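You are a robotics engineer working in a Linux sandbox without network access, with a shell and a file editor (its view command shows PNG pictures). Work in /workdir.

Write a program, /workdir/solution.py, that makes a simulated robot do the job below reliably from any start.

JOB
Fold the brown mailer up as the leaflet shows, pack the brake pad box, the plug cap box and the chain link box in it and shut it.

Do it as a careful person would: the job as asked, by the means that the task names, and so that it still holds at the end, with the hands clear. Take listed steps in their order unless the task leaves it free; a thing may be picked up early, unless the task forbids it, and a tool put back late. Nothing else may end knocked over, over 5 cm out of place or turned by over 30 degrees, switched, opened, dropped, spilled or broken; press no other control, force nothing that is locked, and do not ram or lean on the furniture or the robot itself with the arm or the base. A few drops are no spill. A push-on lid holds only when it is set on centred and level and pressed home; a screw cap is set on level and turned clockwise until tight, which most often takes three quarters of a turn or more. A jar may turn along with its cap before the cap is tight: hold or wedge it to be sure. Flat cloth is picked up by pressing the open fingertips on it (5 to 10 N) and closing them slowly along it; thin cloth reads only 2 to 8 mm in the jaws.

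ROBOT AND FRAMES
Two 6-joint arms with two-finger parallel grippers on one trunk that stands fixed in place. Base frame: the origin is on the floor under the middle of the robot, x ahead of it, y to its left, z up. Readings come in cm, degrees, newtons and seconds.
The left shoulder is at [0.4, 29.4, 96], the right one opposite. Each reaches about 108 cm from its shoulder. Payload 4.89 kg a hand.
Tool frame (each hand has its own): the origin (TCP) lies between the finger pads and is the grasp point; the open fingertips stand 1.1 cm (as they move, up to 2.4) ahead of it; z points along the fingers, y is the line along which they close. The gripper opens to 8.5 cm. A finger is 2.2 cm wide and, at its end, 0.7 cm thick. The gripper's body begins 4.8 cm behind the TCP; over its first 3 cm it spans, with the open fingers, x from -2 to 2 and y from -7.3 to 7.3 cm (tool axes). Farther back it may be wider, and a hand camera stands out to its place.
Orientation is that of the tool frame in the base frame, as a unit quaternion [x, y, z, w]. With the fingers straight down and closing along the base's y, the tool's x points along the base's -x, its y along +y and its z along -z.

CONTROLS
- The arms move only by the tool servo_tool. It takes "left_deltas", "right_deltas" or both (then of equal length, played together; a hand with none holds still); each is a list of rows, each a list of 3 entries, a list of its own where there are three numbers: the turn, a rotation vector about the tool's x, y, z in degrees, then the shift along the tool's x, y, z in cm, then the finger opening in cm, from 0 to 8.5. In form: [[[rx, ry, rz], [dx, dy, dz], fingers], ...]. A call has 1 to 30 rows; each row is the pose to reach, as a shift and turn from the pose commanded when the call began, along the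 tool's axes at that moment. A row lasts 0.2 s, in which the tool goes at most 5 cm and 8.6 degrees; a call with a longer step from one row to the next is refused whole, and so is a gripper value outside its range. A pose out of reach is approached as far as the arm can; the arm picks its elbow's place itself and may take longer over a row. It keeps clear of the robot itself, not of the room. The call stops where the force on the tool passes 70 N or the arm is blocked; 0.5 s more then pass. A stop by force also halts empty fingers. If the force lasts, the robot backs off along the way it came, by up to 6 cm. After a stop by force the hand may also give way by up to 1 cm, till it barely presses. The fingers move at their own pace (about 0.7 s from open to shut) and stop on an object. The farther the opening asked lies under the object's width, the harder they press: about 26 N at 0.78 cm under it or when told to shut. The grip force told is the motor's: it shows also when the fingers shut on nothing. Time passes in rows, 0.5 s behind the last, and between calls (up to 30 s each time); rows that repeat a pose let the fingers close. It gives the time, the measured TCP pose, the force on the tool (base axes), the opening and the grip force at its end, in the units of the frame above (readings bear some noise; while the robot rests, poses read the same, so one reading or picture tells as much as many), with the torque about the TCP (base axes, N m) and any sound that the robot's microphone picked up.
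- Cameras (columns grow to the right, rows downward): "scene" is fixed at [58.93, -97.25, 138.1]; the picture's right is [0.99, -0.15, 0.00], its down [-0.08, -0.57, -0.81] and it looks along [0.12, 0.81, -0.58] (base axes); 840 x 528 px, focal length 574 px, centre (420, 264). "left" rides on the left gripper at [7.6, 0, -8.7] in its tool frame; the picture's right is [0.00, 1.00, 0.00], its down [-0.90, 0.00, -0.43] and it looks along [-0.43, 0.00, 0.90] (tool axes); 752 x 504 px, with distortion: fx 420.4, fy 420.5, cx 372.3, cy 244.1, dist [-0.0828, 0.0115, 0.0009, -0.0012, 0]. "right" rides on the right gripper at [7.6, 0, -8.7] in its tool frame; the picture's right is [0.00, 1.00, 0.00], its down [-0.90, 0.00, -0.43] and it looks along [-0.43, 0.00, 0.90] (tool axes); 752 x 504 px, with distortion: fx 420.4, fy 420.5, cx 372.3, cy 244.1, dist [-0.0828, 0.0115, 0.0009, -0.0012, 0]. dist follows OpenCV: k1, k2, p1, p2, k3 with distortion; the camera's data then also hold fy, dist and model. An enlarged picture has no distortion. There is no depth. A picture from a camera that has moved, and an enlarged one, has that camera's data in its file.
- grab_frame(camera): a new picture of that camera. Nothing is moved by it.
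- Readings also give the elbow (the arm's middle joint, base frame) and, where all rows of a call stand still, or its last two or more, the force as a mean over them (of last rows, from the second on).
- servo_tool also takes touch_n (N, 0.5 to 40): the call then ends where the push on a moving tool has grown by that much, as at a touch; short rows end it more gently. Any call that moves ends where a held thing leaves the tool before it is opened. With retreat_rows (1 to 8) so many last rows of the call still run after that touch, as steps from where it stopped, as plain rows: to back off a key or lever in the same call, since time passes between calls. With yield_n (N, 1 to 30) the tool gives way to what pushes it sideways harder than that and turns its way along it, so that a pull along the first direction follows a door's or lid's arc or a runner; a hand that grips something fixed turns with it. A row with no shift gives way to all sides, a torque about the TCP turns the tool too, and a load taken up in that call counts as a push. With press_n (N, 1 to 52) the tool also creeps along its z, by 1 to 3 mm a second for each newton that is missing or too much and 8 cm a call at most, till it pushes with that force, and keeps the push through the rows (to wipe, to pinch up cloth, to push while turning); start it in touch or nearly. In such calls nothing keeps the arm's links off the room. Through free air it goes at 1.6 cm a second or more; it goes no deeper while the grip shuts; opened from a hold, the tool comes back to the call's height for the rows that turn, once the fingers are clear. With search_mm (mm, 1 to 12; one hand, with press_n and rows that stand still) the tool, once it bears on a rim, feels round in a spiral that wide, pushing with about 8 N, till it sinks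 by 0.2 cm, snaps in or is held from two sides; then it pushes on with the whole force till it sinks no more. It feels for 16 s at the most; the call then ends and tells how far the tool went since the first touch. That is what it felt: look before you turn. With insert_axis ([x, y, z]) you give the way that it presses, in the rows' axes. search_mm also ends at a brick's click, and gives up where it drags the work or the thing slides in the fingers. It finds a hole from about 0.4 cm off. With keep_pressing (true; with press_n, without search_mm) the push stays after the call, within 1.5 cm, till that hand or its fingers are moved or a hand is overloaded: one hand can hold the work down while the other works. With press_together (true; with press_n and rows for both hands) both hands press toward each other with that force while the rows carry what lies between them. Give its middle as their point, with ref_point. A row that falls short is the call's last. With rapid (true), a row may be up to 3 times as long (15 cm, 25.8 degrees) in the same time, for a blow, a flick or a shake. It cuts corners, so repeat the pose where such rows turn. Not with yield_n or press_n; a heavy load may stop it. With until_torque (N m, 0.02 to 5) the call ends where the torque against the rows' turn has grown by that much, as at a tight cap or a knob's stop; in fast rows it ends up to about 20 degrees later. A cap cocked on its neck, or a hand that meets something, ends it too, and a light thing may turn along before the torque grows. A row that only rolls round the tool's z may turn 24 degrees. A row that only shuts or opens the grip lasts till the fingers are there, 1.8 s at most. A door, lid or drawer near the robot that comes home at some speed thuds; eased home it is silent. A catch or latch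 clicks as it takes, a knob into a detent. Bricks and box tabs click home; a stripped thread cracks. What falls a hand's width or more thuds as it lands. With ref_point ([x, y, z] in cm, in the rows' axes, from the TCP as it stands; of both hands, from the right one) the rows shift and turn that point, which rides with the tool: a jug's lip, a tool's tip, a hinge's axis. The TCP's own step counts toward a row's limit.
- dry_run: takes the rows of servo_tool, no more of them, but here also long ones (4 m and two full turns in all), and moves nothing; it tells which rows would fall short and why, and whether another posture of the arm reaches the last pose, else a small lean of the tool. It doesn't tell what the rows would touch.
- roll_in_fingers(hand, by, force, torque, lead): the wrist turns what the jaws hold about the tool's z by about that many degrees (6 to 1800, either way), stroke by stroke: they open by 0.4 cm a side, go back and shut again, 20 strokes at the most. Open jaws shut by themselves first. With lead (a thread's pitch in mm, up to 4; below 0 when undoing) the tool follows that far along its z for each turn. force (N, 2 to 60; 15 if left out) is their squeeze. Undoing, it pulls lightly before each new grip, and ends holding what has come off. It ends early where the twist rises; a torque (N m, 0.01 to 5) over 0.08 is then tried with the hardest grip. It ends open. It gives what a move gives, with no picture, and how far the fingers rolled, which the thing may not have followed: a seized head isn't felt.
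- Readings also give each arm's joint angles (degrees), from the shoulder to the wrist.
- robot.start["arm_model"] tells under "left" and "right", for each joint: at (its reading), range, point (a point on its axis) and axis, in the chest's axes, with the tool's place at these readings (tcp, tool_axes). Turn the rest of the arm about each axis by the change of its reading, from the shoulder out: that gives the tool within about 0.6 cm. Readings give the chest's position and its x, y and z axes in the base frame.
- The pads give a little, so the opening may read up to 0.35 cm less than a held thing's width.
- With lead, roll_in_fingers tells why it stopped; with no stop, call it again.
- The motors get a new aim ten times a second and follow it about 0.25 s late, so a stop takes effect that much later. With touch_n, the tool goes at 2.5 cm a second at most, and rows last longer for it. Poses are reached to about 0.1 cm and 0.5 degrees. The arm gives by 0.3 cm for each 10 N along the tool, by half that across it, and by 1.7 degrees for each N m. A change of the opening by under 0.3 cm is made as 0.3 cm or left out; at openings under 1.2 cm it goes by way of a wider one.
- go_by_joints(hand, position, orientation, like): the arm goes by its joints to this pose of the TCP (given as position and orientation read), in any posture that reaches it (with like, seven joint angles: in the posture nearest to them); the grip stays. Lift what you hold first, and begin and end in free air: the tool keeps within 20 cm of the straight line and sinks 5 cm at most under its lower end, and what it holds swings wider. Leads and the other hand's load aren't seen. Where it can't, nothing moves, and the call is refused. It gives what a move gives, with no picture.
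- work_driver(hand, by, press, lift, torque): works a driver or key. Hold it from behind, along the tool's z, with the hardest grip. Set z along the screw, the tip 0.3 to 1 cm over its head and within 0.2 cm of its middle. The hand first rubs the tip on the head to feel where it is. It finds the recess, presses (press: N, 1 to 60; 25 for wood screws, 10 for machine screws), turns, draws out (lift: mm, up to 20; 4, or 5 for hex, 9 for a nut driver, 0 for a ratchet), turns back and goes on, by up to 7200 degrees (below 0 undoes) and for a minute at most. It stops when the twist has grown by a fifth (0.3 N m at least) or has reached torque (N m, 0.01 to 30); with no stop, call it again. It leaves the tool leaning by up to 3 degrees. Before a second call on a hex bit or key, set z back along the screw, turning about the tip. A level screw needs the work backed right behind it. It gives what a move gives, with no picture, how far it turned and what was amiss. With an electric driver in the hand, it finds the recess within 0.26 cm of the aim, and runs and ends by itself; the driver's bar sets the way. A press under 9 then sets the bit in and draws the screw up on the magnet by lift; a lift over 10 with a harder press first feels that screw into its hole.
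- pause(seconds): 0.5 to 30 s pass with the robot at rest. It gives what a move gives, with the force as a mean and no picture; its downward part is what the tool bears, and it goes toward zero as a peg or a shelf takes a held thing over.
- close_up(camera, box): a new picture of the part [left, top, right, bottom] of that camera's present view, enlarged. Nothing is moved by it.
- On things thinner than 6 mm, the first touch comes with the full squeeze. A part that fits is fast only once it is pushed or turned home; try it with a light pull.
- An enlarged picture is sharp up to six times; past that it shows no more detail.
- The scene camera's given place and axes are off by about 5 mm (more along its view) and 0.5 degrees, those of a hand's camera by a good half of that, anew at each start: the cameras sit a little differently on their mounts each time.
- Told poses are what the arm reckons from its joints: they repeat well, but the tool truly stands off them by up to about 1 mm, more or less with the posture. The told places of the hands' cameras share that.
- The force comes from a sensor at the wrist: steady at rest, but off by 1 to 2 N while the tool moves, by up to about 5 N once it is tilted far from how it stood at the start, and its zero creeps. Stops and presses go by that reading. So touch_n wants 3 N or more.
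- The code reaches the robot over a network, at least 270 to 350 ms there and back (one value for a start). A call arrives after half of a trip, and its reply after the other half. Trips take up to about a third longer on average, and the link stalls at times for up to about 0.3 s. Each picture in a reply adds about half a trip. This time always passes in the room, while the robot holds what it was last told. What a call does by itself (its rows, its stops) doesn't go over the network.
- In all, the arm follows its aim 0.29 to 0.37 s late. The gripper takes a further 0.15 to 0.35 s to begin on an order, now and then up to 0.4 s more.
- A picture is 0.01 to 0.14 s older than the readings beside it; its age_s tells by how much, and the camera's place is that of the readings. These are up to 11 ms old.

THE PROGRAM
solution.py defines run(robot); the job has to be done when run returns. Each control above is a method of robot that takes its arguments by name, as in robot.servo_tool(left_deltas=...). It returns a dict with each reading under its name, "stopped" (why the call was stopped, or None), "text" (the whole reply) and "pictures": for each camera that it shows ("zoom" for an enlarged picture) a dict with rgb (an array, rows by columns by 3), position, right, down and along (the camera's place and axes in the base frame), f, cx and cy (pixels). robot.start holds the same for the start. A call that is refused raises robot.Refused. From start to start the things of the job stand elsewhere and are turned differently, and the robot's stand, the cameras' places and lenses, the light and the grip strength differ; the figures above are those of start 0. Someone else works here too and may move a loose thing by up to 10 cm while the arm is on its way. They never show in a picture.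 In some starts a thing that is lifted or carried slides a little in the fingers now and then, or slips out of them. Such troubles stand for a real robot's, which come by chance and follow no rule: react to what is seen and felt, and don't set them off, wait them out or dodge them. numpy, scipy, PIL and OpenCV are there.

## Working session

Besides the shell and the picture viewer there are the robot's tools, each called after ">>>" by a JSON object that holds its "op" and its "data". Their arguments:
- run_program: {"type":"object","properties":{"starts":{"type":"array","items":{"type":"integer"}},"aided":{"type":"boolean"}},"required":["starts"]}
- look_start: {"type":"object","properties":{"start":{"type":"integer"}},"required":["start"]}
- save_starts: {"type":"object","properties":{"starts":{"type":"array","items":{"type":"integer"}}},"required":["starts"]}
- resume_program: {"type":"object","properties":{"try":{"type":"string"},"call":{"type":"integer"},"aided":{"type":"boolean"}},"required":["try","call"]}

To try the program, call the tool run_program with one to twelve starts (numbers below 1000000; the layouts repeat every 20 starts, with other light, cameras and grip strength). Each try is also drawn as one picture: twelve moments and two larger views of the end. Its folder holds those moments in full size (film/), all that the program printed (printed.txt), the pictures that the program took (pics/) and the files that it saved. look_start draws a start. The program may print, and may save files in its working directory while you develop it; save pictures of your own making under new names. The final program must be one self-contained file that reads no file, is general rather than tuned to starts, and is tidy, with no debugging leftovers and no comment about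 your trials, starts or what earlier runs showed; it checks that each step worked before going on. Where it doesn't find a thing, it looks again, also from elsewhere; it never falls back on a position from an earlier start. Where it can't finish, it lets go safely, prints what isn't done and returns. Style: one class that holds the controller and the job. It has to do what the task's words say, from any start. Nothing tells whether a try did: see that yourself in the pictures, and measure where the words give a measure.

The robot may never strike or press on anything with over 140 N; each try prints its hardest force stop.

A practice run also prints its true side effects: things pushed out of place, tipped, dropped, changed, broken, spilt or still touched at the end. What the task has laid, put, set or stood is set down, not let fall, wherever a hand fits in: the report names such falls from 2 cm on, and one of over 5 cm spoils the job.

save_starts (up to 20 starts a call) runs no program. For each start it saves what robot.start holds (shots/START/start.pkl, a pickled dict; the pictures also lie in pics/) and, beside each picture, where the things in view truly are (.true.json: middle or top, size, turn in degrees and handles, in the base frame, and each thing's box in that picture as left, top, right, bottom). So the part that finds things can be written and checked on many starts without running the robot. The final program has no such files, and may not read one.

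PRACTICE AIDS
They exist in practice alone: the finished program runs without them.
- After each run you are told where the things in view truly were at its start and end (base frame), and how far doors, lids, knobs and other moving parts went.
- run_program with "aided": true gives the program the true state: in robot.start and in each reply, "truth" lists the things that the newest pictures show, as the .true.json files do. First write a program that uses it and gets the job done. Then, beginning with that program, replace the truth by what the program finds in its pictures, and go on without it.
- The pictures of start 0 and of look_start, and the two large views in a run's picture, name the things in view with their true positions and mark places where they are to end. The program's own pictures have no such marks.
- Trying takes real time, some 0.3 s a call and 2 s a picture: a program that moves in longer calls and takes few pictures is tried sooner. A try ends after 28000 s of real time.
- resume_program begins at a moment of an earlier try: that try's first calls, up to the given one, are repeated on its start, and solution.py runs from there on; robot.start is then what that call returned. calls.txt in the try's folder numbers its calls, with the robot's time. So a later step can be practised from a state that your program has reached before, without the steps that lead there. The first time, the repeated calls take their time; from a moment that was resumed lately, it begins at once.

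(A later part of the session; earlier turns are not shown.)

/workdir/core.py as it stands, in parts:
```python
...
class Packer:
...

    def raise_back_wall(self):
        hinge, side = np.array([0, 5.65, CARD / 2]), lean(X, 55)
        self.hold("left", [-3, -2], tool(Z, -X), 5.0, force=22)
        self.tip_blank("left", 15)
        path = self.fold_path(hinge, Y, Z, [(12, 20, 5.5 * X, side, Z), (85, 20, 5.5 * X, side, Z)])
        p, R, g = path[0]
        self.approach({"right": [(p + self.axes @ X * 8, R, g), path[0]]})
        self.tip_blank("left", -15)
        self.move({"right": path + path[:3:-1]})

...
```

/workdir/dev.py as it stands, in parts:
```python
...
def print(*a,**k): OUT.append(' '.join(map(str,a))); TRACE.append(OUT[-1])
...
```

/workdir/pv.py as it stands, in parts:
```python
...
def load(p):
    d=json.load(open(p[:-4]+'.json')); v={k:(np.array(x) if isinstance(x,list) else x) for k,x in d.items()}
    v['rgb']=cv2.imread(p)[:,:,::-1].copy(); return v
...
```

>>> {"op": "run_program", "data": {"starts": [104,118,102,105,107,110], "aided": true}}

```text
start 104: the program ran to its end; ended at 265 s after 100 calls; force stops 0; side effects: none; picture: runs/035_start104/film.png
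truly, at the start (base frame, cm): brown mailer middle [80.2, -3.6, 74.1], turned 9.0 degrees; brake pad box middle [78.7, 40.6, 74.8], turned -93.0 degrees; brown mailer inside top [80.2, -3.2, 74.3], turned 9.0 degrees; plug cap box middle [77.3, -34.6, 74.8], turned -133.0 degrees; chain link box middle [65.3, -19.5, 74.8], turned 131.0 degrees; brown mailer tuck flap middle [76.1, 22.1, 74.1], turned to -0.0 degrees (shut 90.0, open 0.0); brown mailer left lid wing middle [67.0, 12.2, 74.1], turned to 0.0 degrees (shut 90.0, open 0.0); brown mailer lid middle [77.4, 13.9, 74.1], turned to -0.0 degrees (shut 90.0, open 0.0); brown mailer left front ear middle [70.3, -14.0, 74.1], turned to -0.0 degrees (shut 90.0, open 0.0); brown mailer left back ear middle [67.5, 3.3, 74.1], turned to 0.0 degrees (shut 90.0, open 0.0); brown mailer right lid wing middle [87.9, 15.6, 74.1], turned to 0.0 degrees (shut 90.0, open 0.0); brown mailer back wall middle [78.8, 5.3, 74.1], turned to -0.0 degrees (shut 90.0, open 0.0); brown mailer left inner wall middle [60.8, -6.7, 74.1], turned to 0.0 degrees (shut 90.0, open 0.0); brown mailer front wall middle [81.7, -12.3, 74.1], turned to 0.0 degrees (shut 90.0, open 0.0); brown mailer left wall top middle [64.3, -6.1, 74.1], turned to -0.0 degrees (shut 90.0, open 0.0)
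truly, at the end (base frame, cm): brown mailer middle [60.0, 0.2, 74.1], turned -90.0 degrees; brake pad box middle [78.7, 40.6, 74.8], turned -93.0 degrees; brown mailer inside top [60.4, 0.2, 74.3], turned -90.0 degrees; plug cap box middle [77.3, -34.6, 74.8], turned -133.0 degrees; chain link box middle [65.0, -33.0, 74.8], turned 180.0 degrees; brown mailer left lid wing middle [66.9, 10.8, 86.1], turned to 0.0 degrees (shut 90.0, open 0.0); brown mailer left inner wall middle [59.9, 19.9, 74.2], turned to 0.4 degrees (shut 90.0, open 0.0); brown mailer left wall top middle [60.0, 16.3, 74.2], turned to 0.0 degrees (shut 90.0, open 0.0); brown mailer left back ear middle [66.7, 11.6, 77.2], turned to -16.5 degrees (shut 90.0, open 0.0); brown mailer left outer wall middle [60.0, 12.8, 74.1], turned to 0.0 degrees (shut 90.0, open 0.0); brown mailer left front ear middle [51.2, 11.6, 74.2], turned to 0.0 degrees (shut 90.0, open 0.0); brown mailer tuck flap middle [67.7, 0.2, 94.4], turned to 1.1 degrees (shut 90.0, open 0.0)
truly, parts that move: brown mailer tuck flap turns from 90 (shut) to 0 (open) degrees: -0 at the start, -0 to 1.6 on the way, 1.1 at the end; brown mailer left lid wing turns from 90 (shut) to 0 (open) degrees: 0 at the start, 0 to 0 on the way, 0 at the end; brown mailer lid turns from 90 (shut) to 0 (open) degrees: -0 at the start, -0 to 6.9 on the way, 1.1 at the end; brown mailer left front ear turns from 90 (shut) to 0 (open) degrees: -0 at the start, -0 to -0 on the way, 0 at the end; brown mailer left back ear turns from 90 (shut) to 0 (open) degrees: 0 at the start, -33.6 to 0 on the way, -16.5 at the end; brown mailer right lid wing turns from 90 (shut) to 0 (open) degrees: 0 at the start, 0 to 0.3 on the way, 0.3 at the end; brown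 mailer back wall turns from 90 (shut) to 0 (open) degrees: -0 at the start, -0.7 to 151.3 on the way, 83.4 at the end; brown mailer left inner wall turns from 90 (shut) to 0 (open) degrees: 0 at the start, 0 to 0.5 on the way, 0.4 at the end
solution.py:385: RuntimeWarning: Mean of empty slice.
  return view["card"][self.outline(view, before) & (clearance(self.outline(view, after)) > 7)].mean()
  ret = ret.dtype.type(ret / rcount)

start 118: the program ran to its end; ended at 710 s after 251 calls; force stops 0; side effects: none; picture: runs/035_start118/film.png
truly, at the start (base frame, cm): brown mailer middle [87.6, 7.6, 74.1], turned 75.0 degrees; brake pad box middle [78.0, 35.9, 74.8], turned -62.0 degrees; brown mailer inside top [87.2, 7.7, 74.3], turned 75.0 degrees; plug cap box middle [70.9, -28.6, 74.8], turned -46.0 degrees; chain link box middle [69.2, -19.4, 74.8], turned 155.0 degrees; brown mailer tuck flap middle [62.4, 14.1, 74.1], turned to -0.0 degrees (shut 90.0, open 0.0); brown mailer right lid wing middle [73.2, 22.3, 74.1], turned to 0.0 degrees (shut 90.0, open 0.0); brown mailer lid middle [70.5, 12.0, 74.1], turned to -0.0 degrees (shut 90.0, open 0.0); brown mailer right back ear middle [82.0, 20.9, 74.1], turned to 0.0 degrees (shut 90.0, open 0.0); brown mailer left lid wing middle [67.9, 1.8, 74.1], turned to 0.0 degrees (shut 90.0, open 0.0); brown mailer back wall middle [79.0, 9.8, 74.1], turned to -0.0 degrees (shut 90.0, open 0.0); brown mailer left back ear middle [76.2, -1.3, 74.1], turned to 0.0 degrees (shut 90.0, open 0.0); brown mailer right outer wall middle [90.8, 19.8, 74.1], turned to -0.0 degrees (shut 90.0, open 0.0)
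truly, at the end (base frame, cm): brown mailer middle [71.2, 0.1, 74.1], turned -90.0 degrees; brake pad box middle [70.7, 2.5, 75.1], turned -1.0 degrees; brown mailer inside top [71.6, 0.1, 74.3], turned -90.0 degrees; plug cap box middle [71.2, -3.1, 75.1], turned 0.0 degrees; chain link box middle [71.4, 2.0, 76.8], turned 180.0 degrees; brown mailer right wall top middle [71.2, -9.0, 80.7], turned to 81.0 degrees (shut 90.0, open 0.0); brown mailer left wall top middle [71.1, 9.1, 80.7], turned to 81.2 degrees (shut 90.0, open 0.0)
truly, parts that move: brown mailer tuck flap turns from 90 (shut) to 0 (open) degrees: -0 at the start, -0 to 115 on the way, 89 at the end; brown mailer right lid wing turns from 90 (shut) to 0 (open) degrees: 0 at the start, 0 to 172 on the way, 97.5 at the end; brown mailer lid turns from 90 (shut) to 0 (open) degrees: -0 at the start, -1.2 to 90.6 on the way, 90.6 at the end; brown mailer right back ear turns from 90 (shut) to 0 (open) degrees: 0 at the start, -35.2 to 167.8 on the way, 89.5 at the end; brown mailer left lid wing turns from 90 (shut) to 0 (open) degrees: 0 at the start, 0 to 172 on the way, 103.2 at the end; brown mailer back wall turns from 90 (shut) to 0 (open) degrees: -0 at the start, -0.8 to 151.7 on the way, 91.2 at the end; brown mailer left back ear turns from 90 (shut) to 0 (open) degrees: 0 at the start, -35.2 to 170.8 on the way, 89.5 at the end; brown mailer right outer wall turns from 90 (shut) to 0 (open) degrees: -0 at the start, -0 to 90.2 on the way, 89.6 at the end

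start 102: the program ran to its end; ended at 398 s after 137 calls; force stops 0; side effects: parts mailer on the floor; picture: runs/035_start102/film.png
truly, at the start (base frame, cm): brown mailer middle [72.8, -5.0, 74.1], turned -79.0 degrees; brake pad box middle [84.8, 25.2, 74.8], turned -146.0 degrees; brown mailer inside top [73.2, -4.9, 74.3], turned -79.0 degrees; plug cap box middle [67.4, -26.5, 74.8], turned 16.0 degrees; chain link box middle [78.5, -34.9, 74.8], turned 121.0 degrees; brown mailer right inner wall middle [76.4, -24.4, 74.1], turned to 0.0 degrees (shut 90.0, open 0.0); brown mailer right front ear middle [66.3, -17.9, 74.1], turned to -0.0 degrees (shut 90.0, open 0.0); brown mailer right wall top middle [75.8, -20.9, 74.1], turned to 0.0 degrees (shut 90.0, open 0.0); brown mailer right outer wall middle [75.1, -17.4, 74.1], turned to -0.0 degrees (shut 90.0, open 0.0); brown mailer left inner wall middle [69.2, 14.4, 74.1], turned to 0.0 degrees (shut 90.0, open 0.0); brown mailer left wall top middle [69.9, 10.9, 74.1], turned to 0.0 degrees (shut 90.0, open 0.0); brown mailer left front ear middle [62.1, 4.7, 74.1], turned to -0.0 degrees (shut 90.0, open 0.0); brown mailer right back ear middle [83.5, -14.7, 74.1], turned to 0.0 degrees (shut 90.0, open 0.0); brown mailer left outer wall middle [70.5, 7.4, 74.1], turned to -0.0 degrees (shut 90.0, open 0.0); brown mailer front wall middle [64.1, -6.6, 74.1], turned to 0.0 degrees (shut 90.0, open 0.0); brown mailer left back ear middle [79.3, 7.9, 74.1], turned to 0.0 degrees (shut 90.0, open 0.0)
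truly, at the end (base frame, cm): brown mailer middle [99.4, 36.4, 0.2], turned 139.0 degrees; brake pad box middle [84.4, 31.2, 74.8], turned -180.0 degrees; plug cap box middle [69.3, -41.0, 74.8], turned 0.0 degrees; chain link box middle [78.5, -34.9, 74.8], turned 121.0 degrees
truly, parts that move: brown mailer right inner wall turns from 90 (shut) to 0 (open) degrees: 0 at the start, 0 to 0 on the way, 0 at the end; brown mailer right front ear turns from 90 (shut) to 0 (open) degrees: -0 at the start, -0 to -0 on the way, -0 at the end; brown mailer right wall top turns from 90 (shut) to 0 (open) degrees: 0 at the start, 0 to 0 on the way, 0 at the end; brown mailer right outer wall turns from 90 (shut) to 0 (open) degrees: -0 at the start, -0.1 to 0.1 on the way, -0.1 at the end; brown mailer left inner wall turns from 90 (shut) to 0 (open) degrees: 0 at the start, -2.8 to 0.6 on the way, -2.8 at the end; brown mailer left wall top turns from 90 (shut) to 0 (open) degrees: 0 at the start, -4.7 to 0.2 on the way, -4.7 at the end; brown mailer left front ear turns from 90 (shut) to 0 (open) degrees: -0 at the start, -0 to -0 on the way, 0 at the end; brown mailer right back ear turns from 90 (shut) to 0 (open) degrees: 0 at the start, 0 to 0 on the way, 0 at the end

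start 105: the program ran to its end; ended at 290 s after 102 calls; force stops 0; side effects: parts mailer on the floor; picture: runs/035_start105/film.png
truly, at the start (base frame, cm): brown mailer middle [75.9, -15.3, 74.1], turned -102.0 degrees; brake pad box middle [67.9, 19.9, 74.8], turned 34.0 degrees; brown mailer inside top [76.3, -15.4, 74.3], turned -102.0 degrees; plug cap box middle [62.0, -38.7, 74.8], turned -77.0 degrees; chain link box middle [83.0, -47.6, 74.8], turned 168.0 degrees; brown mailer left front ear middle [69.6, -2.3, 74.1], turned to -0.0 degrees (shut 90.0, open 0.0); brown mailer front wall middle [67.2, -13.5, 74.1], turned to 0.0 degrees (shut 90.0, open 0.0); brown mailer right front ear middle [65.0, -24.8, 74.1], turned to -0.0 degrees (shut 90.0, open 0.0); brown mailer right inner wall middle [71.9, -34.6, 74.1], turned to 0.0 degrees (shut 90.0, open 0.0); brown mailer left wall top middle [79.1, 0.6, 74.1], turned to 0.0 degrees (shut 90.0, open 0.0); brown mailer left outer wall middle [78.4, -2.9, 74.1], turned to -0.0 degrees (shut 90.0, open 0.0); brown mailer left inner wall middle [79.8, 4.0, 74.1], turned to 0.0 degrees (shut 90.0, open 0.0); brown mailer right wall top middle [72.6, -31.1, 74.1], turned to 0.0 degrees (shut 90.0, open 0.0); brown mailer right outer wall middle [73.3, -27.6, 74.1], turned to -0.0 degrees (shut 90.0, open 0.0)
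truly, at the end (base frame, cm): brown mailer middle [40.4, 30.9, 5.2], turned -18.0 degrees; brake pad box middle [66.2, 35.0, 74.8], turned 0.0 degrees; brown mailer inside top [40.3, 30.4, 5.3], turned -18.0 degrees; plug cap box middle [64.1, -46.0, 74.8], turned 0.0 degrees; chain link box middle [83.0, -47.6, 74.8], turned 168.0 degrees
truly, parts that move: brown mailer left front ear turns from 90 (shut) to 0 (open) degrees: -0 at the start, -0 to -0 on the way, -0 at the end; brown mailer front wall turns from 90 (shut) to 0 (open) degrees: 0 at the start, -0.1 to 0 on the way, -0.1 at the end; brown mailer right front ear turns from 90 (shut) to 0 (open) degrees: -0 at the start, -0 to -0 on the way, 0 at the end; brown mailer right inner wall turns from 90 (shut) to 0 (open) degrees: 0 at the start, 0 to 0 on the way, 0 at the end; brown mailer left wall top turns from 90 (shut) to 0 (open) degrees: 0 at the start, -8.3 to 0.3 on the way, -8.3 at the end; brown mailer left outer wall turns from 90 (shut) to 0 (open) degrees: -0 at the start, -6.5 to 1 on the way, -5.9 at the end; brown mailer left inner wall turns from 90 (shut) to 0 (open) degrees: 0 at the start, -8.5 to 0.6 on the way, -8.5 at the end; brown mailer right wall top turns from 90 (shut) to 0 (open) degrees: 0 at the start, 0 to 0 on the way, 0 at the end

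start 107: the program ran to its end; ended at 239 s after 96 calls; force stops 0; side effects: none; picture: runs/035_start107/film.png
truly, at the start (base frame, cm): brown mailer middle [76.2, -3.5, 74.1], turned -55.0 degrees; brake pad box middle [93.7, 36.3, 74.8], turned 123.0 degrees; brown mailer inside top [76.5, -3.3, 74.3], turned -55.0 degrees; plug cap box middle [72.7, -27.9, 74.8], turned 140.0 degrees; chain link box middle [101.1, -21.9, 74.8], turned -175.0 degrees; brown mailer left inner wall middle [64.8, 12.6, 74.1], turned to 0.0 degrees (shut 90.0, open 0.0); brown mailer right front ear middle [75.6, -18.0, 74.1], turned to -0.0 degrees (shut 90.0, open 0.0); brown mailer left wall top middle [66.9, 9.7, 74.1], turned to 0.0 degrees (shut 90.0, open 0.0); brown mailer left outer wall middle [68.9, 6.8, 74.1], turned to -0.0 degrees (shut 90.0, open 0.0); brown mailer front wall middle [68.9, -8.6, 74.1], turned to 0.0 degrees (shut 90.0, open 0.0); brown mailer left front ear middle [62.4, 0.9, 74.1], turned to -0.0 degrees (shut 90.0, open 0.0); brown mailer left back ear middle [76.7, 10.9, 74.1], turned to 0.0 degrees (shut 90.0, open 0.0); brown mailer right outer wall middle [83.4, -13.8, 74.1], turned to -0.0 degrees (shut 90.0, open 0.0); brown mailer right wall top middle [85.5, -16.8, 74.1], turned to 0.0 degrees (shut 90.0, open 0.0); brown mailer right inner wall middle [87.5, -19.7, 74.1], turned to 0.0 degrees (shut 90.0, open 0.0); brown mailer left lid wing middle [84.5, 15.3, 74.1], turned to 0.0 degrees (shut 90.0, open 0.0)
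truly, at the end (base frame, cm): brown mailer middle [63.4, 0.3, 74.2], turned -86.0 degrees; brake pad box middle [93.7, 36.3, 74.8], turned 123.0 degrees; brown mailer inside top [63.8, 0.3, 74.3], turned -86.0 degrees; plug cap box middle [70.1, -34.0, 74.8], turned -180.0 degrees; chain link box middle [92.2, -33.0, 74.8], turned 180.0 degrees; brown mailer left inner wall middle [62.0, 20.0, 74.2], turned to 0.2 degrees (shut 90.0, open 0.0); brown mailer left wall top middle [62.3, 16.4, 74.2], turned to -0.2 degrees (shut 90.0, open 0.0); brown mailer left outer wall middle [62.5, 12.9, 74.2], turned to 0.0 degrees (shut 90.0, open 0.0); brown mailer left front ear middle [53.9, 11.2, 74.2], turned to -0.0 degrees (shut 90.0, open 0.0); brown mailer left back ear middle [71.3, 12.4, 74.8], turned to 0.0 degrees (shut 90.0, open 0.0); brown mailer right lid wing middle [81.4, -9.1, 76.7], turned to 0.0 degrees (shut 90.0, open 0.0); brown mailer left lid wing middle [80.0, 12.0, 76.7], turned to 0.0 degrees (shut 90.0, open 0.0)
truly, parts that move: brown mailer left inner wall turns from 90 (shut) to 0 (open) degrees: 0 at the start, 0 to 0.5 on the way, 0.2 at the end; brown mailer right front ear turns from 90 (shut) to 0 (open) degrees: -0 at the start, -0 to -0 on the way, 0 at the end; brown mailer left wall top turns from 90 (shut) to 0 (open) degrees: 0 at the start, -0.3 to 0.3 on the way, -0.2 at the end; brown mailer left outer wall turns from 90 (shut) to 0 (open) degrees: -0 at the start, -0 to 1.1 on the way, 0 at the end; brown mailer front wall turns from 90 (shut) to 0 (open) degrees: 0 at the start, -0.2 to 0 on the way, -0.2 at the end; brown mailer left front ear turns from 90 (shut) to 0 (open) degrees: -0 at the start, -0 to -0 on the way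, -0 at the end; brown mailer left back ear turns from 90 (shut) to 0 (open) degrees: 0 at the start, 0 to 0.1 on the way, 0 at the end; brown mailer right outer wall turns from 90 (shut) to 0 (open) degrees: -0 at the start, -0 to 0.2 on the way, 0.2 at the end

start 110: the program ran to its end; ended at 331 s after 123 calls; force stops 0; side effects: parts mailer on the floor; picture: runs/035_start110/film.png
truly, at the start (base frame, cm): brown mailer middle [73.4, -7.2, 74.1], turned -109.0 degrees; brake pad box middle [85.8, 28.5, 74.8], turned 21.0 degrees; brown mailer inside top [73.8, -7.3, 74.3], turned -109.0 degrees; plug cap box middle [77.4, -32.8, 74.8], turned -32.0 degrees; chain link box middle [86.6, -28.6, 74.8], turned 155.0 degrees; brown mailer left front ear middle [68.7, 6.5, 74.1], turned to -0.0 degrees (shut 90.0, open 0.0); brown mailer left inner wall middle [79.7, 11.5, 74.1], turned to 0.0 degrees (shut 90.0, open 0.0); brown mailer left wall top middle [78.5, 8.2, 74.1], turned to 0.0 degrees (shut 90.0, open 0.0); brown mailer left outer wall middle [77.4, 4.8, 74.1], turned to -0.0 degrees (shut 90.0, open 0.0); brown mailer front wall middle [65.0, -4.4, 74.1], turned to 0.0 degrees (shut 90.0, open 0.0); brown mailer right inner wall middle [67.1, -25.9, 74.1], turned to 0.0 degrees (shut 90.0, open 0.0); brown mailer right front ear middle [61.4, -15.3, 74.1], turned to -0.0 degrees (shut 90.0, open 0.0); brown mailer right wall top middle [68.2, -22.5, 74.1], turned to 0.0 degrees (shut 90.0, open 0.0); brown mailer right outer wall middle [69.4, -19.1, 74.1], turned to -0.0 degrees (shut 90.0, open 0.0); brown mailer left back ear middle [85.3, 0.9, 74.1], turned to 0.0 degrees (shut 90.0, open 0.0); brown mailer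 right back ear middle [78.0, -20.9, 74.1], turned to 0.0 degrees (shut 90.0, open 0.0)
truly, at the end (base frame, cm): brown mailer middle [47.4, 32.2, 5.0], turned 3.0 degrees; brake pad box middle [86.9, 32.0, 74.8], turned 0.0 degrees; brown mailer inside top [47.4, 31.8, 5.0], turned 3.0 degrees; plug cap box middle [79.0, -35.0, 74.8], turned 0.0 degrees; chain link box middle [90.2, -35.0, 74.8], turned -180.0 degrees
truly, parts that move: brown mailer left front ear turns from 90 (shut) to 0 (open) degrees: -0 at the start, -0 to -0 on the way, 0 at the end; brown mailer left inner wall turns from 90 (shut) to 0 (open) degrees: 0 at the start, -9.4 to 0.5 on the way, -9.4 at the end; brown mailer left wall top turns from 90 (shut) to 0 (open) degrees: 0 at the start, -9.1 to 0.4 on the way, -9.1 at the end; brown mailer left outer wall turns from 90 (shut) to 0 (open) degrees: -0 at the start, -7.7 to 1.4 on the way, -6.6 at the end; brown mailer front wall turns from 90 (shut) to 0 (open) degrees: 0 at the start, -0.1 to 0 on the way, -0.1 at the end; brown mailer right inner wall turns from 90 (shut) to 0 (open) degrees: 0 at the start, 0 to 0 on the way, 0 at the end; brown mailer right front ear turns from 90 (shut) to 0 (open) degrees: -0 at the start, -0 to 0.1 on the way, 0.1 at the end; brown mailer right wall top turns from 90 (shut) to 0 (open) degrees: 0 at the start, 0 to 0 on the way, 0 at the end
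```

```bash
cd /workdir; cat > sum.sh <<'E'
#!/bin/bash
# compact log of the last $1 runs
for d in $(ls -d runs/* | tail -$1); do echo "== $d"; sed -E 's/ pose \[[^]]*\]//; s/ tilt 0//; s/  +/ /g; s/\[ /[/g; s/ \]/]/g; s/ lT=8[12]//; s/ rT=8[12]//; s/ [lr](FE|BE|O)=(88|89|90)//g; s/ [lr]I=(98|99|100)//g; s/card_left/cl/; s/mismatch/mm/; s/roll_side_wall/roll/; s/find_tray/tray/' $d/log.txt | tr '\n' ';' | fold -w 2000; echo; done
E
chmod +x sum.sh; ./sum.sh 6
```

```text
== runs/035_start102
 mm 37 0.01; [shove] #41 off [0. 0.] 0.6; mm 44 0.02; [shove] #48 off [0. 0.15] 0.0; cl right 70 0.0; >> 71 hold heard: thud, thud; cl right 81 0.0; [fold_front_wall] #82 off [-36.4 34.65] -131.0; cl right 88 0.0; cl right 94 0.0; cl left 105 0.0; cl left 111 0.0; [fold_walls] #118 off [-36.4 34.65] -131.0;Stopped: the tabs of the left side wall did not click home. Not done: lock the side walls, pack the brake pad box, pack the plug cap box, pack the chain link box, shut the mailer.;
== runs/035_start104
 mm 26 0.01; [shove] #33 off [-0. 0.25] 0.3; mm 36 0.01; [shove] #40 off [-0. 0.15] 0.0; cl right 64 0.01; >> 68 fold_front_wall right hand out of reach, approached as far as the arm can: row 15 (row 15: the arm would meet the robot's body; short by 1.7 cm and 0.0 degrees); cl right 75 0.94; [fold_front_wall] #76 B=84 lBE=-17 rBE=-17 off [-0.2 -0.15] 0.3; >> 78 fold_front_wall right hand out of reach, approached as far as the arm can: row 15 (row 15: the arm would meet the robot's body; short by 0.4 cm and 0.0 degrees); >> 79 fold_front_wall right hand out of reach, approached as far as the arm can: row 2 (row 2: the arm would meet the robot's body; short by 1.4 cm and 0.0 degrees); >> 80 fold_front_wall right hand out of reach, approached as far as the arm can: row 1 (row 1: the arm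 would meet the robot's body; short by 0.6 cm and 0.0 degrees); >> 82 fold_front_wall right hand out of reach, approached as far as the arm can: row 1 (row 1: the arm would meet the robot's body; short by 0.3 cm and 0.0 degrees); >> 83 fold_front_wall right hand out of reach, approached as far as the arm can: row 3 (row 3: the arm would meet the robot's body; short by 3.0 cm and 0.0 degrees); >> 84 cl right hand out of reach, approached as far as the arm can: row 1 (row 1: the arm would meet the robot's body; short by 3.9 cm and 0.0 degrees); cl right 85 nan; [fold_front_wall] #86 B=84 lBE=-16 rBE=-16 off [-0.2 -0.15] 0.0; >> 87 rest right hand out of reach, approached as far as the arm can: row 2 (row 2: the arm would meet the robot's body; short by 1.4 cm and 7.0 degrees); >> 88 fold_front_wall right hand out of reach, approached as far as the arm can: row 3 (row 3: the arm would meet the robot's body; short by 2.3 cm and 3.0 degrees); >> 93 fold_front_wall right hand out of reach, approached as far as the arm can: row 3 (row 3: the arm would meet the robot's body; short by 1.5 cm and 0.0 degrees); cl right 95 0.96; [fold_front_wall] #96 B=83 lBE=-16 rBE=-16 off [-0.2 -0.15] 0.3;Stoppe
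d: the front wall did not fold. Not done: fold the walls and their ears, lock the side walls, pack the brake pad box, pack the plug cap box, pack the chain link box, shut the mailer.;
== runs/035_start105
 mm 37 0.0; [shove] #42 off [-0.1 -0.05] -0.6; mm 45 0.01; [shove] #49 off [0. 0.05] 0.0; cl right 70 0.0; >> 71 hold heard: thud, thud; >> 74 fold_front_wall right hand out of reach, approached as far as the arm can: row 15 (row 15: the arm would meet the robot's body; short by 1.9 cm and 0.0 degrees); cl right 81 0.0; [fold_front_wall] #82 tilt 154 off [-30.9 -19.35] 72.0; cl right 88 0.0; cl right 94 0.0;Stopped: the mailer could not be held down. Not done: fold the walls and their ears, lock the side walls, pack the brake pad box, pack the plug cap box, pack the chain link box, shut the mailer.;
== runs/035_start107
 mm 37 0.01; [shove] #42 off [-0.1 0.04] 0.6; mm 45 0.0; [shove] #49 off [0. 0.15] 0.0; cl right 70 0.76; >> 74 crease_back_wall right hand out of reach, approached as far as the arm can: row 13 (row 13: joint 6 at its end (1 is at the shoulder); short by 0.6 cm and 4.0 degrees); >> 75 crease_back_wall right hand out of reach, approached as far as the arm can: row 19 (row 19: joint 6 at its end (1 is at the shoulder); short by 0.4 cm and 2.0 degrees); >> 77 crease_back_wall right hand out of reach, approached as far as the arm can: row 6 (row 6: joint 6 at its end (1 is at the shoulder); short by 0.6 cm and 1.0 degrees); >> 78 crease_back_wall right hand out of reach, approached as far as the arm can: row 1 (row 1: joint 6 at its end (1 is at the shoulder); short by 1.3 cm and 1.0 degrees); >> 80 cl right hand out of reach, approached as far as the arm can: row 2 (row 2: joint 6 at its end (1 is at the shoulder); short by 3.0 cm and 1.0 degrees); cl right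 81 0.99; >> 85 crease_back_wall right hand out of reach, approached as far as the arm can: row 1 (row 1: joint 6 at its end (1 is at the shoulder); short by 1.1 cm and 7.0 degrees); >> 86 crease_back_wall right hand out of reach, approached as far as the arm can: row 15 (row 15: joint 6 at its end (1 is at the shoulder); short by 0.5 cm and 3.0 degrees); >> 91 cl right hand out of reach, approached as far as the arm can: row 4 (row 4: joint 6 at its end (1 is at the shoulder); short by 0.2 cm and 4.0 degrees); cl right 92 0.8;Stopped: the back wall did not fold. Not done: fold the walls and their ears, lock the side walls, pack the brake pad box, pack the plug cap box, pack the chain link box, shut the mailer.; >> 93 release right hand out of reach, approached as far as the arm can: row 2 (row 2: joint 6 at its end (1 is at the shoulder); short by 0.8 cm and 1.0 degrees); >> 95 back_off right hand out of reach, approached as far as the arm can: row 2 (row 2: joint 6 at its end (1 is at the shoulder); short by 1.4 c
m and 1.0 degrees);
== runs/035_start110
 mm 58 0.01; [shove] #63 off [-0.1 -0.] -0.9; mm 66 0.01; [shove] #70 off [0. 0.1] 0.0; cl right 91 0.0; >> 92 hold heard: thud; >> 95 fold_front_wall right hand out of reach, approached as far as the arm can: row 15 (row 15: the arm would meet the robot's body; short by 2.0 cm and 0.0 degrees); cl right 102 0.0; [fold_front_wall] #103 tilt 155 off [-32.2 -12.5] 93.0; cl right 109 0.0; cl right 115 0.0;Stopped: the mailer could not be held down. Not done: fold the walls and their ears, lock the side walls, pack the brake pad box, pack the plug cap box, pack the chain link box, shut the mailer.;
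== runs/035_start118
 mm 45 0.01; [shove] #51 off [0.09 0.1] 0.7; mm 57 0.01; [shove] #63 off [-0.1 0.09] 0.6; mm 66 0.0; [shove] #70 off [-0. 0.15] 0.0; cl right 94 0.03; cl right 107 0.07; [fold_front_wall] #108 B=84 F=87 lBE=-18 lFE=-28 rBE=-18 off [-0.1 0.05] 0.6; cl right 114 0.0; cl right 120 0.0; cl left 130 0.0; cl left 136 0.0; [fold_walls] #143 B=85 F=88 off [-0.1 -0.05] 0.6; >> 148 roll heard: click, click; [roll left] #150 F=88 off [-0. 0.15] -0.3; >> 158 roll heard: click, click; [roll right] #160 F=89 off [-0. 0.35] 0.3; slide (array([0. , 0. , 0.5]), 0.9401026672483785); tray 172 [72.06 -0.19 -90.]; [pack brake] #181 off [-0. 0.45] 0.0 brake[-2.1 -0.05 1.11]0; slide (array([0.2 , -0.35, 0.]), 0.9259511641441804); tray 189 [71.38 -0.19 -90.]; [pack plug] #198 off [-0.1 0.45] 0.0 plug [3. 0.45 1.11]0; slide (array([0. , -0.3, 1.5]), 0.8652536619377248); tray 206 [71.38 0.19 -90.25]; [pack chain] #215 off [-0.1 0.45] 0.0 chain[-2.1 0.65 2.81]0; tray 218 [71.94 -0.06 -88.75]; [fold_tuck right] #237 B=90 F=90 lW=172 rW=98 Tuck=110 off [-0. 0.35] 1.0; [back_up left] #243 B=90 F=90 lW=104 Lid=4 rW=98 Tuck=115 off [-0.1 0.25] 1.0; [shut_lid right] #246 B=91 F=89 lW=103 Lid=91 rW=98 Tuck=89 off [-0.1 -0.05] 0.0; cl right 250 0.0;The mailer is folded, packed and shut.;
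```

View /workdir/runs/035_start105/film.png

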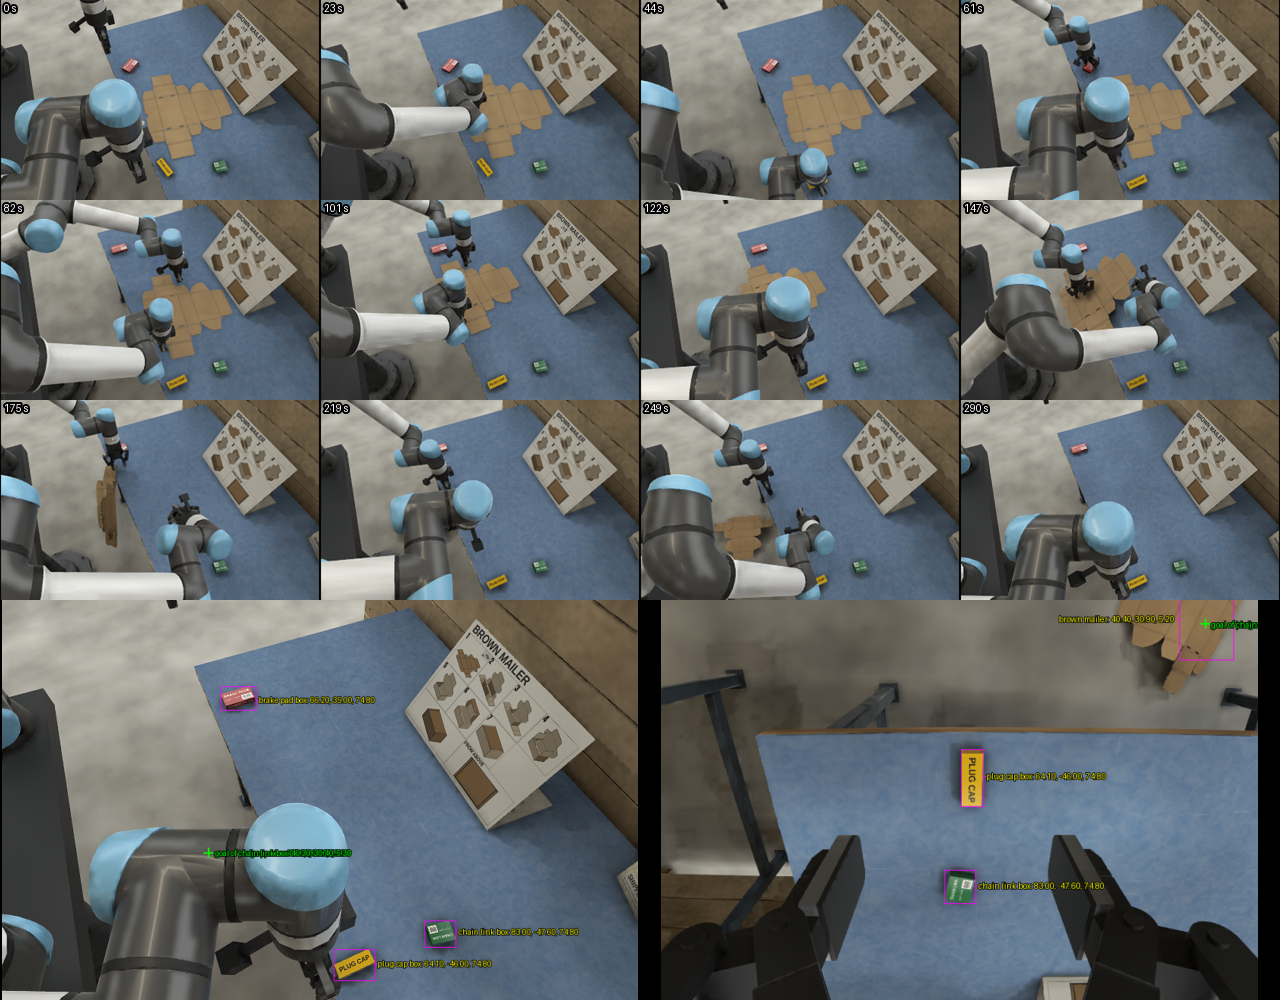

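```bash
cd /workdir && for r in 102 105 110 107 104 118; do echo "== $r"; grep -v '^  ' runs/035_start$r/trace.txt | grep -m1 -A21 ' hold ' | sed 's/ e g/ g/g; s/  */ /g; s/raise_back_wall/rbw/; s/crease_back_wall/cbw/; s/ g0.0//g' | tr '\n' ';'; echo; done; grep -h find_blank runs/035_start107/trace.txt; sed -n 50,72p runs/035_start105/calls.txt | cut -c1-60 | tr '\n' ';'
```

```text
== 102
53 hold |l F[ 0.7 0.1 -0.1] g4.99;54 hold |l F[ 1.9 -0.1 18.2] g5.04;55 tip_blank |l F[-0.1 -8. 20.4] g4.88;56 rbw |r F[ 1.3 1.5 -1. ];57 tip_blank |l F[ 0.9 2.8 17.2] g4.92;58 rbw |r F[ 1.3 2.5 -1.6];59 rbw |l F[-0.4 -1.6 4.8] g5.24 |r F[ 1.7 1.3 -0.6];60 release |l F[ 0.4 -1.9 0.7] g5.08;61 hold |l F[ 0.2 -0. -0.9] g4.99;62 hold |l F[ 2.9 -6.3 31.1] g5.47;63 cbw |r F[0. 1.1 0.6];64 cbw |r F[-0.1 1.7 -0.2];65 insist |r F[0. 1.5 1. ];66 cbw |r F[ 0.2 1.6 -0.4];67 cbw |r F[-0.1 1.1 -0.9];68 release |l F[ 0.7 -3.1 1.7] g5.04;69 card_left |r F[ 0.2 0.7 -0.3] g8.52;71 hold |l F[ 0.8 -1. 0. ] g8.47;72 hold |l F[ 0.7 2.2 27. ] g8.56;73 rest |r F[-0.6 0.7 0.9] g8.52;74 fold_front_wall |r F[0. 0.4 1.4];75 fold_front_wall |r F[0.1 0.2 0.2];
== 105
54 hold |l F[0.6 0.4 0.2] g5.04;55 hold |l F[-0.8 -1.2 20.9] g4.37;56 tip_blank |l F[ 0.4 -3. 16.7] g5.16;57 rbw |r F[0.3 1.9 1.8];58 tip_blank |l F[ 1.4 4.5 15.9] g5.16;59 rbw |r F[0.2 1.4 0.4];60 rbw |l F[-0.5 -2. 6.7] g5.21 |r F[-0.2 1.2 1.8];61 release |l F[ 0. 0. -0.1] g4.99;62 hold |l F[0. 0. 0.] g4.99;63 hold |l F[ 3.4 -5.8 26.2] g5.35;64 cbw |r F[1.1 1.5 0.9];65 cbw |r F[-0.7 3. 2.1];66 cbw |r F[0. 1.5 0.7];67 cbw |r F[-0.2 0.8 1.6];68 release |l F[ 0.2 -1. 0.3] g5.04;69 card_left |r F[0.7 0.7 0.3] g8.52;71 hold |l F[0.2 0.5 1.5] g8.47;72 hold |l F[ 0.6 2.5 23.5] g8.57;73 rest |r F[-0.3 0.5 -0.7] g8.52;74 fold_front_wall |r F[-0.4 -2.1 -1.3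];75 fold_front_wall |r F[ 0.5 -0.8 -0.1];76 fold_front_wall |r F[ 0.4 -0.3 -0.6];
== 110
75 hold |l F[ 0.9 -0.1 0.5] g5.04;76 hold |l F[ 0.6 -1. 23.1] g5.04;77 tip_blank |l F[ 1. -5.2 19.2] g5.28;78 rbw |r F[-0.2 -1.7 -3.2];79 tip_blank |l F[ 1.4 4.2 17.6] g5.24;80 rbw |r F[-0.8 -1.4 -4. ];81 rbw |l F[-0.9 -1.6 6.3] g5.32 |r F[-0.9 -3.3 -3.4];82 release |l F[ 0.6 -1.1 1.7] g5.0;83 hold |l F[ 1.3 -0.1 0.7] g5.0;84 hold |l F[ 4.5 -6.7 26.5] g5.53;85 cbw |r F[ 0.6 0.3 -1.1];86 cbw |r F[-0.3 0.3 -0.8];87 cbw |r F[-0.7 -2.4 -3.2];88 cbw |r F[-0.9 -2.5 -3.3];89 release |l F[ 1.2 -3.6 0.8] g5.07;90 card_left |r F[-0.5 -0.8 -1.2] g8.51;92 hold |l F[0.9 1.2 0.9] g8.51;93 hold |l F[ 3.3 1.7 25.3] g8.57;94 rest |r F[-0.6 0.2 -0.4] g8.51;95 fold_front_wall |r F[-0.5 0.5 1.4];96 fold_front_wall |r F[ 0.2 -0.3 0.1];97 fold_front_wall |r F[-0. -0.5 -0.3];
== 107
54 hold |l F[-0.7 -0.2 0. ] g5.04;55 hold |l F[-0.9 -1.2 21.3] g4.39;56 tip_blank |l F[-1.5 -5.2 17.4] g5.2;57 rbw |r F[ 0.4 -2.9 -0.6];58 tip_blank |l F[ 0.6 1.9 15.6] g5.16;59 rbw |r F[ 0.3 -2.2 -1. ];60 rbw |l F[-0.6 -3.2 6.4] g5.24 |r F[-0.4 -2.6 -0.7];61 release |l F[-0.6 0.1 -0.3] g4.88;62 hold |l F[-1. 0.5 0.1] g4.88;63 hold |l F[ 2.8 -7.3 26.4] g5.49;64 cbw |r F[ 0.1 -0.9 -0.2];65 cbw |r F[ 0.1 -0.9 -0.2];66 cbw |r F[-0.9 -3.3 0. ];67 cbw |r F[-1.1 -3.2 0.1];68 release |l F[-0.8 -0.6 0. ] g5.04;69 card_left |r F[-0.5 -1.4 -0.1] g8.52;71 release |l F[-0.6 -0.4 -0.1] g5.04;72 hold |l F[-1. 0.3 0.2] g5.04;73 hold |l F[ 4.2 -4.7 25.7] g5.49;74 cbw |r F[-0.3 -2.2 0.1];75 cbw |r F[-0.1 -2.5 -1.1];76 insist |r F[-0.8 -2.8 -1. ];
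== 104
45 hold |l F[0.1 0.2 0.1] g5.0;46 hold |l F[ 1.1 -0.9 20.2] g5.11;47 tip_blank |l F[-0.6 -5.7 23.9] g5.21;48 rbw |r F[3.5 0.8 1.9];49 tip_blank |l F[ 1.1 -0. 18.4] g5.14;50 rbw |r F[ 1.6 -0.9 -0.1];51 release |l F[-0. -0.4 0. ] g4.93;52 release |l F[ 0.1 -0.2 -0.4] g4.93 |r F[ 0.9 -0.5 0.5];53 hold |l F[ 0.2 -0.2 0.1] g4.93;54 hold |l F[ 3.7 -1.9 28.6] g5.28;55 cbw |r F[ 1.1 -0.1 1.7];56 cbw |r F[ 2.2 8.5 15.3];57 insist |r F[ 5.3 8.3 29.7];58 insist |r F[ 7.5 3.4 32.5];59 cbw |r F[ 0.4 -0.9 1.1];60 cbw |r F[ 1. -0.9 0.7];61 release |l F[ 0.5 -0. -0.3] g4.93;62 release |l F[ 0.7 -0. -0.3] g4.93 |r F[ 0.7 -0.7 0.2];63 card_left |r F[ 0.3 -0.9 -0.1] g8.47;65 hold |l F[0. 0.3 0.7] g8.5;66 hold |l F[-0.8 0.4 27.1] g8.57;67 rest |r F[-1.3 -0.4 -0.2] g8.47;
== 118
75 hold |l F[ 0.1 -0.1 0. ] g5.04;76 hold |l F[-0.5 -0.7 21.2] g5.12;77 tip_blank |l F[-1.7 -6.6 21.3] g5.12;78 rbw |r F[0.3 2. 1. ];79 tip_blank |l F[-0.2 -0.6 18.5] g5.12;80 rbw |r F[-0.7 0.7 1. ];81 release |l F[-0.2 0.5 -1.1] g6.0;82 release |l F[-0.1 0.6 -0.8] g4.96 |r F[-0.9 0.4 0.5];83 hold |l F[-0.9 0.4 0. ] g4.96;84 hold |l F[ 2.7 -1.1 27.6] g5.2;85 cbw |r F[1.5 1.9 3.1];86 cbw |r F[ 0. 11.1 16.4];87 insist |r F[-0.4 11.1 30.6];88 insist |r F[ 1.1 5.7 32.8];89 cbw |r F[-0.9 0.2 0.8];90 cbw |r F[-0.5 0.4 0.8];91 release |l F[-0.6 -0.6 -1. ] g4.93;92 release |l F[-0.7 -0.2 -0.9] g4.93 |r F[-0.5 0.9 1.1];93 card_left |r F[0. 0.6 0.7] g8.51;95 hold |l F[-0.6 0.4 -0.5] g8.48;96 hold |l F[-0.8 1.2 24.7] g8.56;97 rest |r F[0.4 0.5 0.2] g8.51;
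   find_blank  3 [ 76.38  -3.31 305.12  73.12]
   find_blank  34 [ 76.31  -3.38 305.12  73.23]
   find_blank  52 [ 65.     0.12 270.12  73.6 ]
50 117.7 s servo_tool;51 118.1 s grab_frame;52 118.7 s grab_frame;53 121.9 s servo_tool;54 126.7 s servo_tool;55 129.1 s servo_tool;56 131.2 s servo_tool;57 136.6 s servo_tool;58 138.8 s servo_tool;59 141.3 s servo_tool;60 146.6 s servo_tool;61 148.8 s servo_tool;62 153.2 s servo_tool;63 155.8 s servo_tool;64 162.8 s servo_tool;65 164.7 s servo_tool;66 170.7 s servo_tool;67 172.9 s servo_tool;68 174.6 s servo_tool;69 181.0 s servo_tool;70 181.4 s grab_frame;71 187.8 s servo_tool;72 189.8 s servo_tool;
```

```bash
cd /workdir && for r in 102 105 110 107 104 118; do python3 - <<E
import pickle,zlib
L=pickle.load(open('runs/035_start$r/state.pkl','rb')); s=pickle.loads(zlib.decompress(L[max(k for k in L if k<=75)])); print($r,s['edge'],s['table_z'],s['origin'])
E
grep -h "left the tool" runs/035_start$r/trace.txt | head -2; done; ls runs/035_start105/film runs/035_start102/film runs/035_start110/film runs/035_start107/film | tr '\n' ' '; for r in 102 110 107; do grep -E "^($( [ $r = 110 ] && echo '79|80|81' || echo '57|58|59|60')) " runs/035_start$r/calls.txt | tr '\n' ';'; done
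```

```text
102 62.75000000000033 73.99056900911876 [6.47500000e+01 1.86517468e-15 7.39905690e+01]
   >> 58 raise_back_wall stopped in row 6 (left hand): the held thing left the tool; the commanded pose is now the measured one
   >> 100 fold_ear stopped in row 3 (right hand): the held thing left the tool; the commanded pose is now the measured one
105 57.750000000000256 74.01556900911875 [5.97500000e+01 1.86517468e-15 7.40155690e+01]
   >> 59 raise_back_wall stopped in row 6 (left hand): the held thing left the tool; the commanded pose is now the measured one
110 57.900000000000254 73.96556900911875 [5.99000000e+01 1.86517468e-15 7.39655690e+01]
   >> 80 raise_back_wall stopped in row 8 (left hand): the held thing left the tool; the commanded pose is now the measured one
107 62.95000000000033 73.97556900911874 [6.49500000e+01 1.86517468e-15 7.39755690e+01]
   >> 59 raise_back_wall stopped in row 6 (left hand): the held thing left the tool; the commanded pose is now the measured one
104 58.15000000000026 73.98056900911875 [ 6.01500000e+01 -1.86517468e-15  7.39805690e+01]
   >> 51 release stopped in row 4 (left hand): the held thing left the tool; the commanded pose is now the measured one
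   >> 61 release stopped in row 4 (left hand): the held thing left the tool; the commanded pose is now the measured one
118 63.25000000000033 73.99056900911876 [ 6.52500000e+01 -1.86517468e-15  7.39905690e+01]
   >> 81 release stopped in row 4 (left hand): the held thing left the tool; the commanded pose is now the measured one
   >> 91 release stopped in row 4 (left hand): the held thing left the tool; the commanded pose is now the measured one
runs/035_start102/film: 00_0s.png 01_27s.png 02_46s.png 03_70s.png 04_88s.png 05_115s.png 06_144s.png 07_187s.png 08_220s.png 09_282s.png 10_342s.png 11_398s.png  runs/035_start105/film: 00_0s.png 01_23s.png 02_44s.png 03_61s.png 04_82s.png 05_101s.png 06_122s.png 07_147s.png 08_175s.png 09_219s.png 10_249s.png 11_290s.png  runs/035_start107/film: 00_0s.png 01_20s.png 02_34s.png 03_53s.png 04_72s.png 05_95s.png 06_107s.png 07_130s.png 08_157s.png 09_186s.png 10_209s.png 11_239s.png  runs/035_start110/film: 00_0s.png 01_24s.png 02_53s.png 03_72s.png 04_90s.png 05_108s.png 06_141s.png 07_166s.png 08_204s.png 09_248s.png 10_297s.png 11_331s.png 57 126.0 s servo_tool;58 128.5 s servo_tool;59 134.9 s servo_tool;60 137.0 s servo_tool;79 179.4 s servo_tool;80 182.4 s servo_tool;81 187.7 s servo_tool;57 130.0 s servo_tool;58 132.2 s servo_tool;59 135.0 s servo_tool;60 139.7 s servo_tool;
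```

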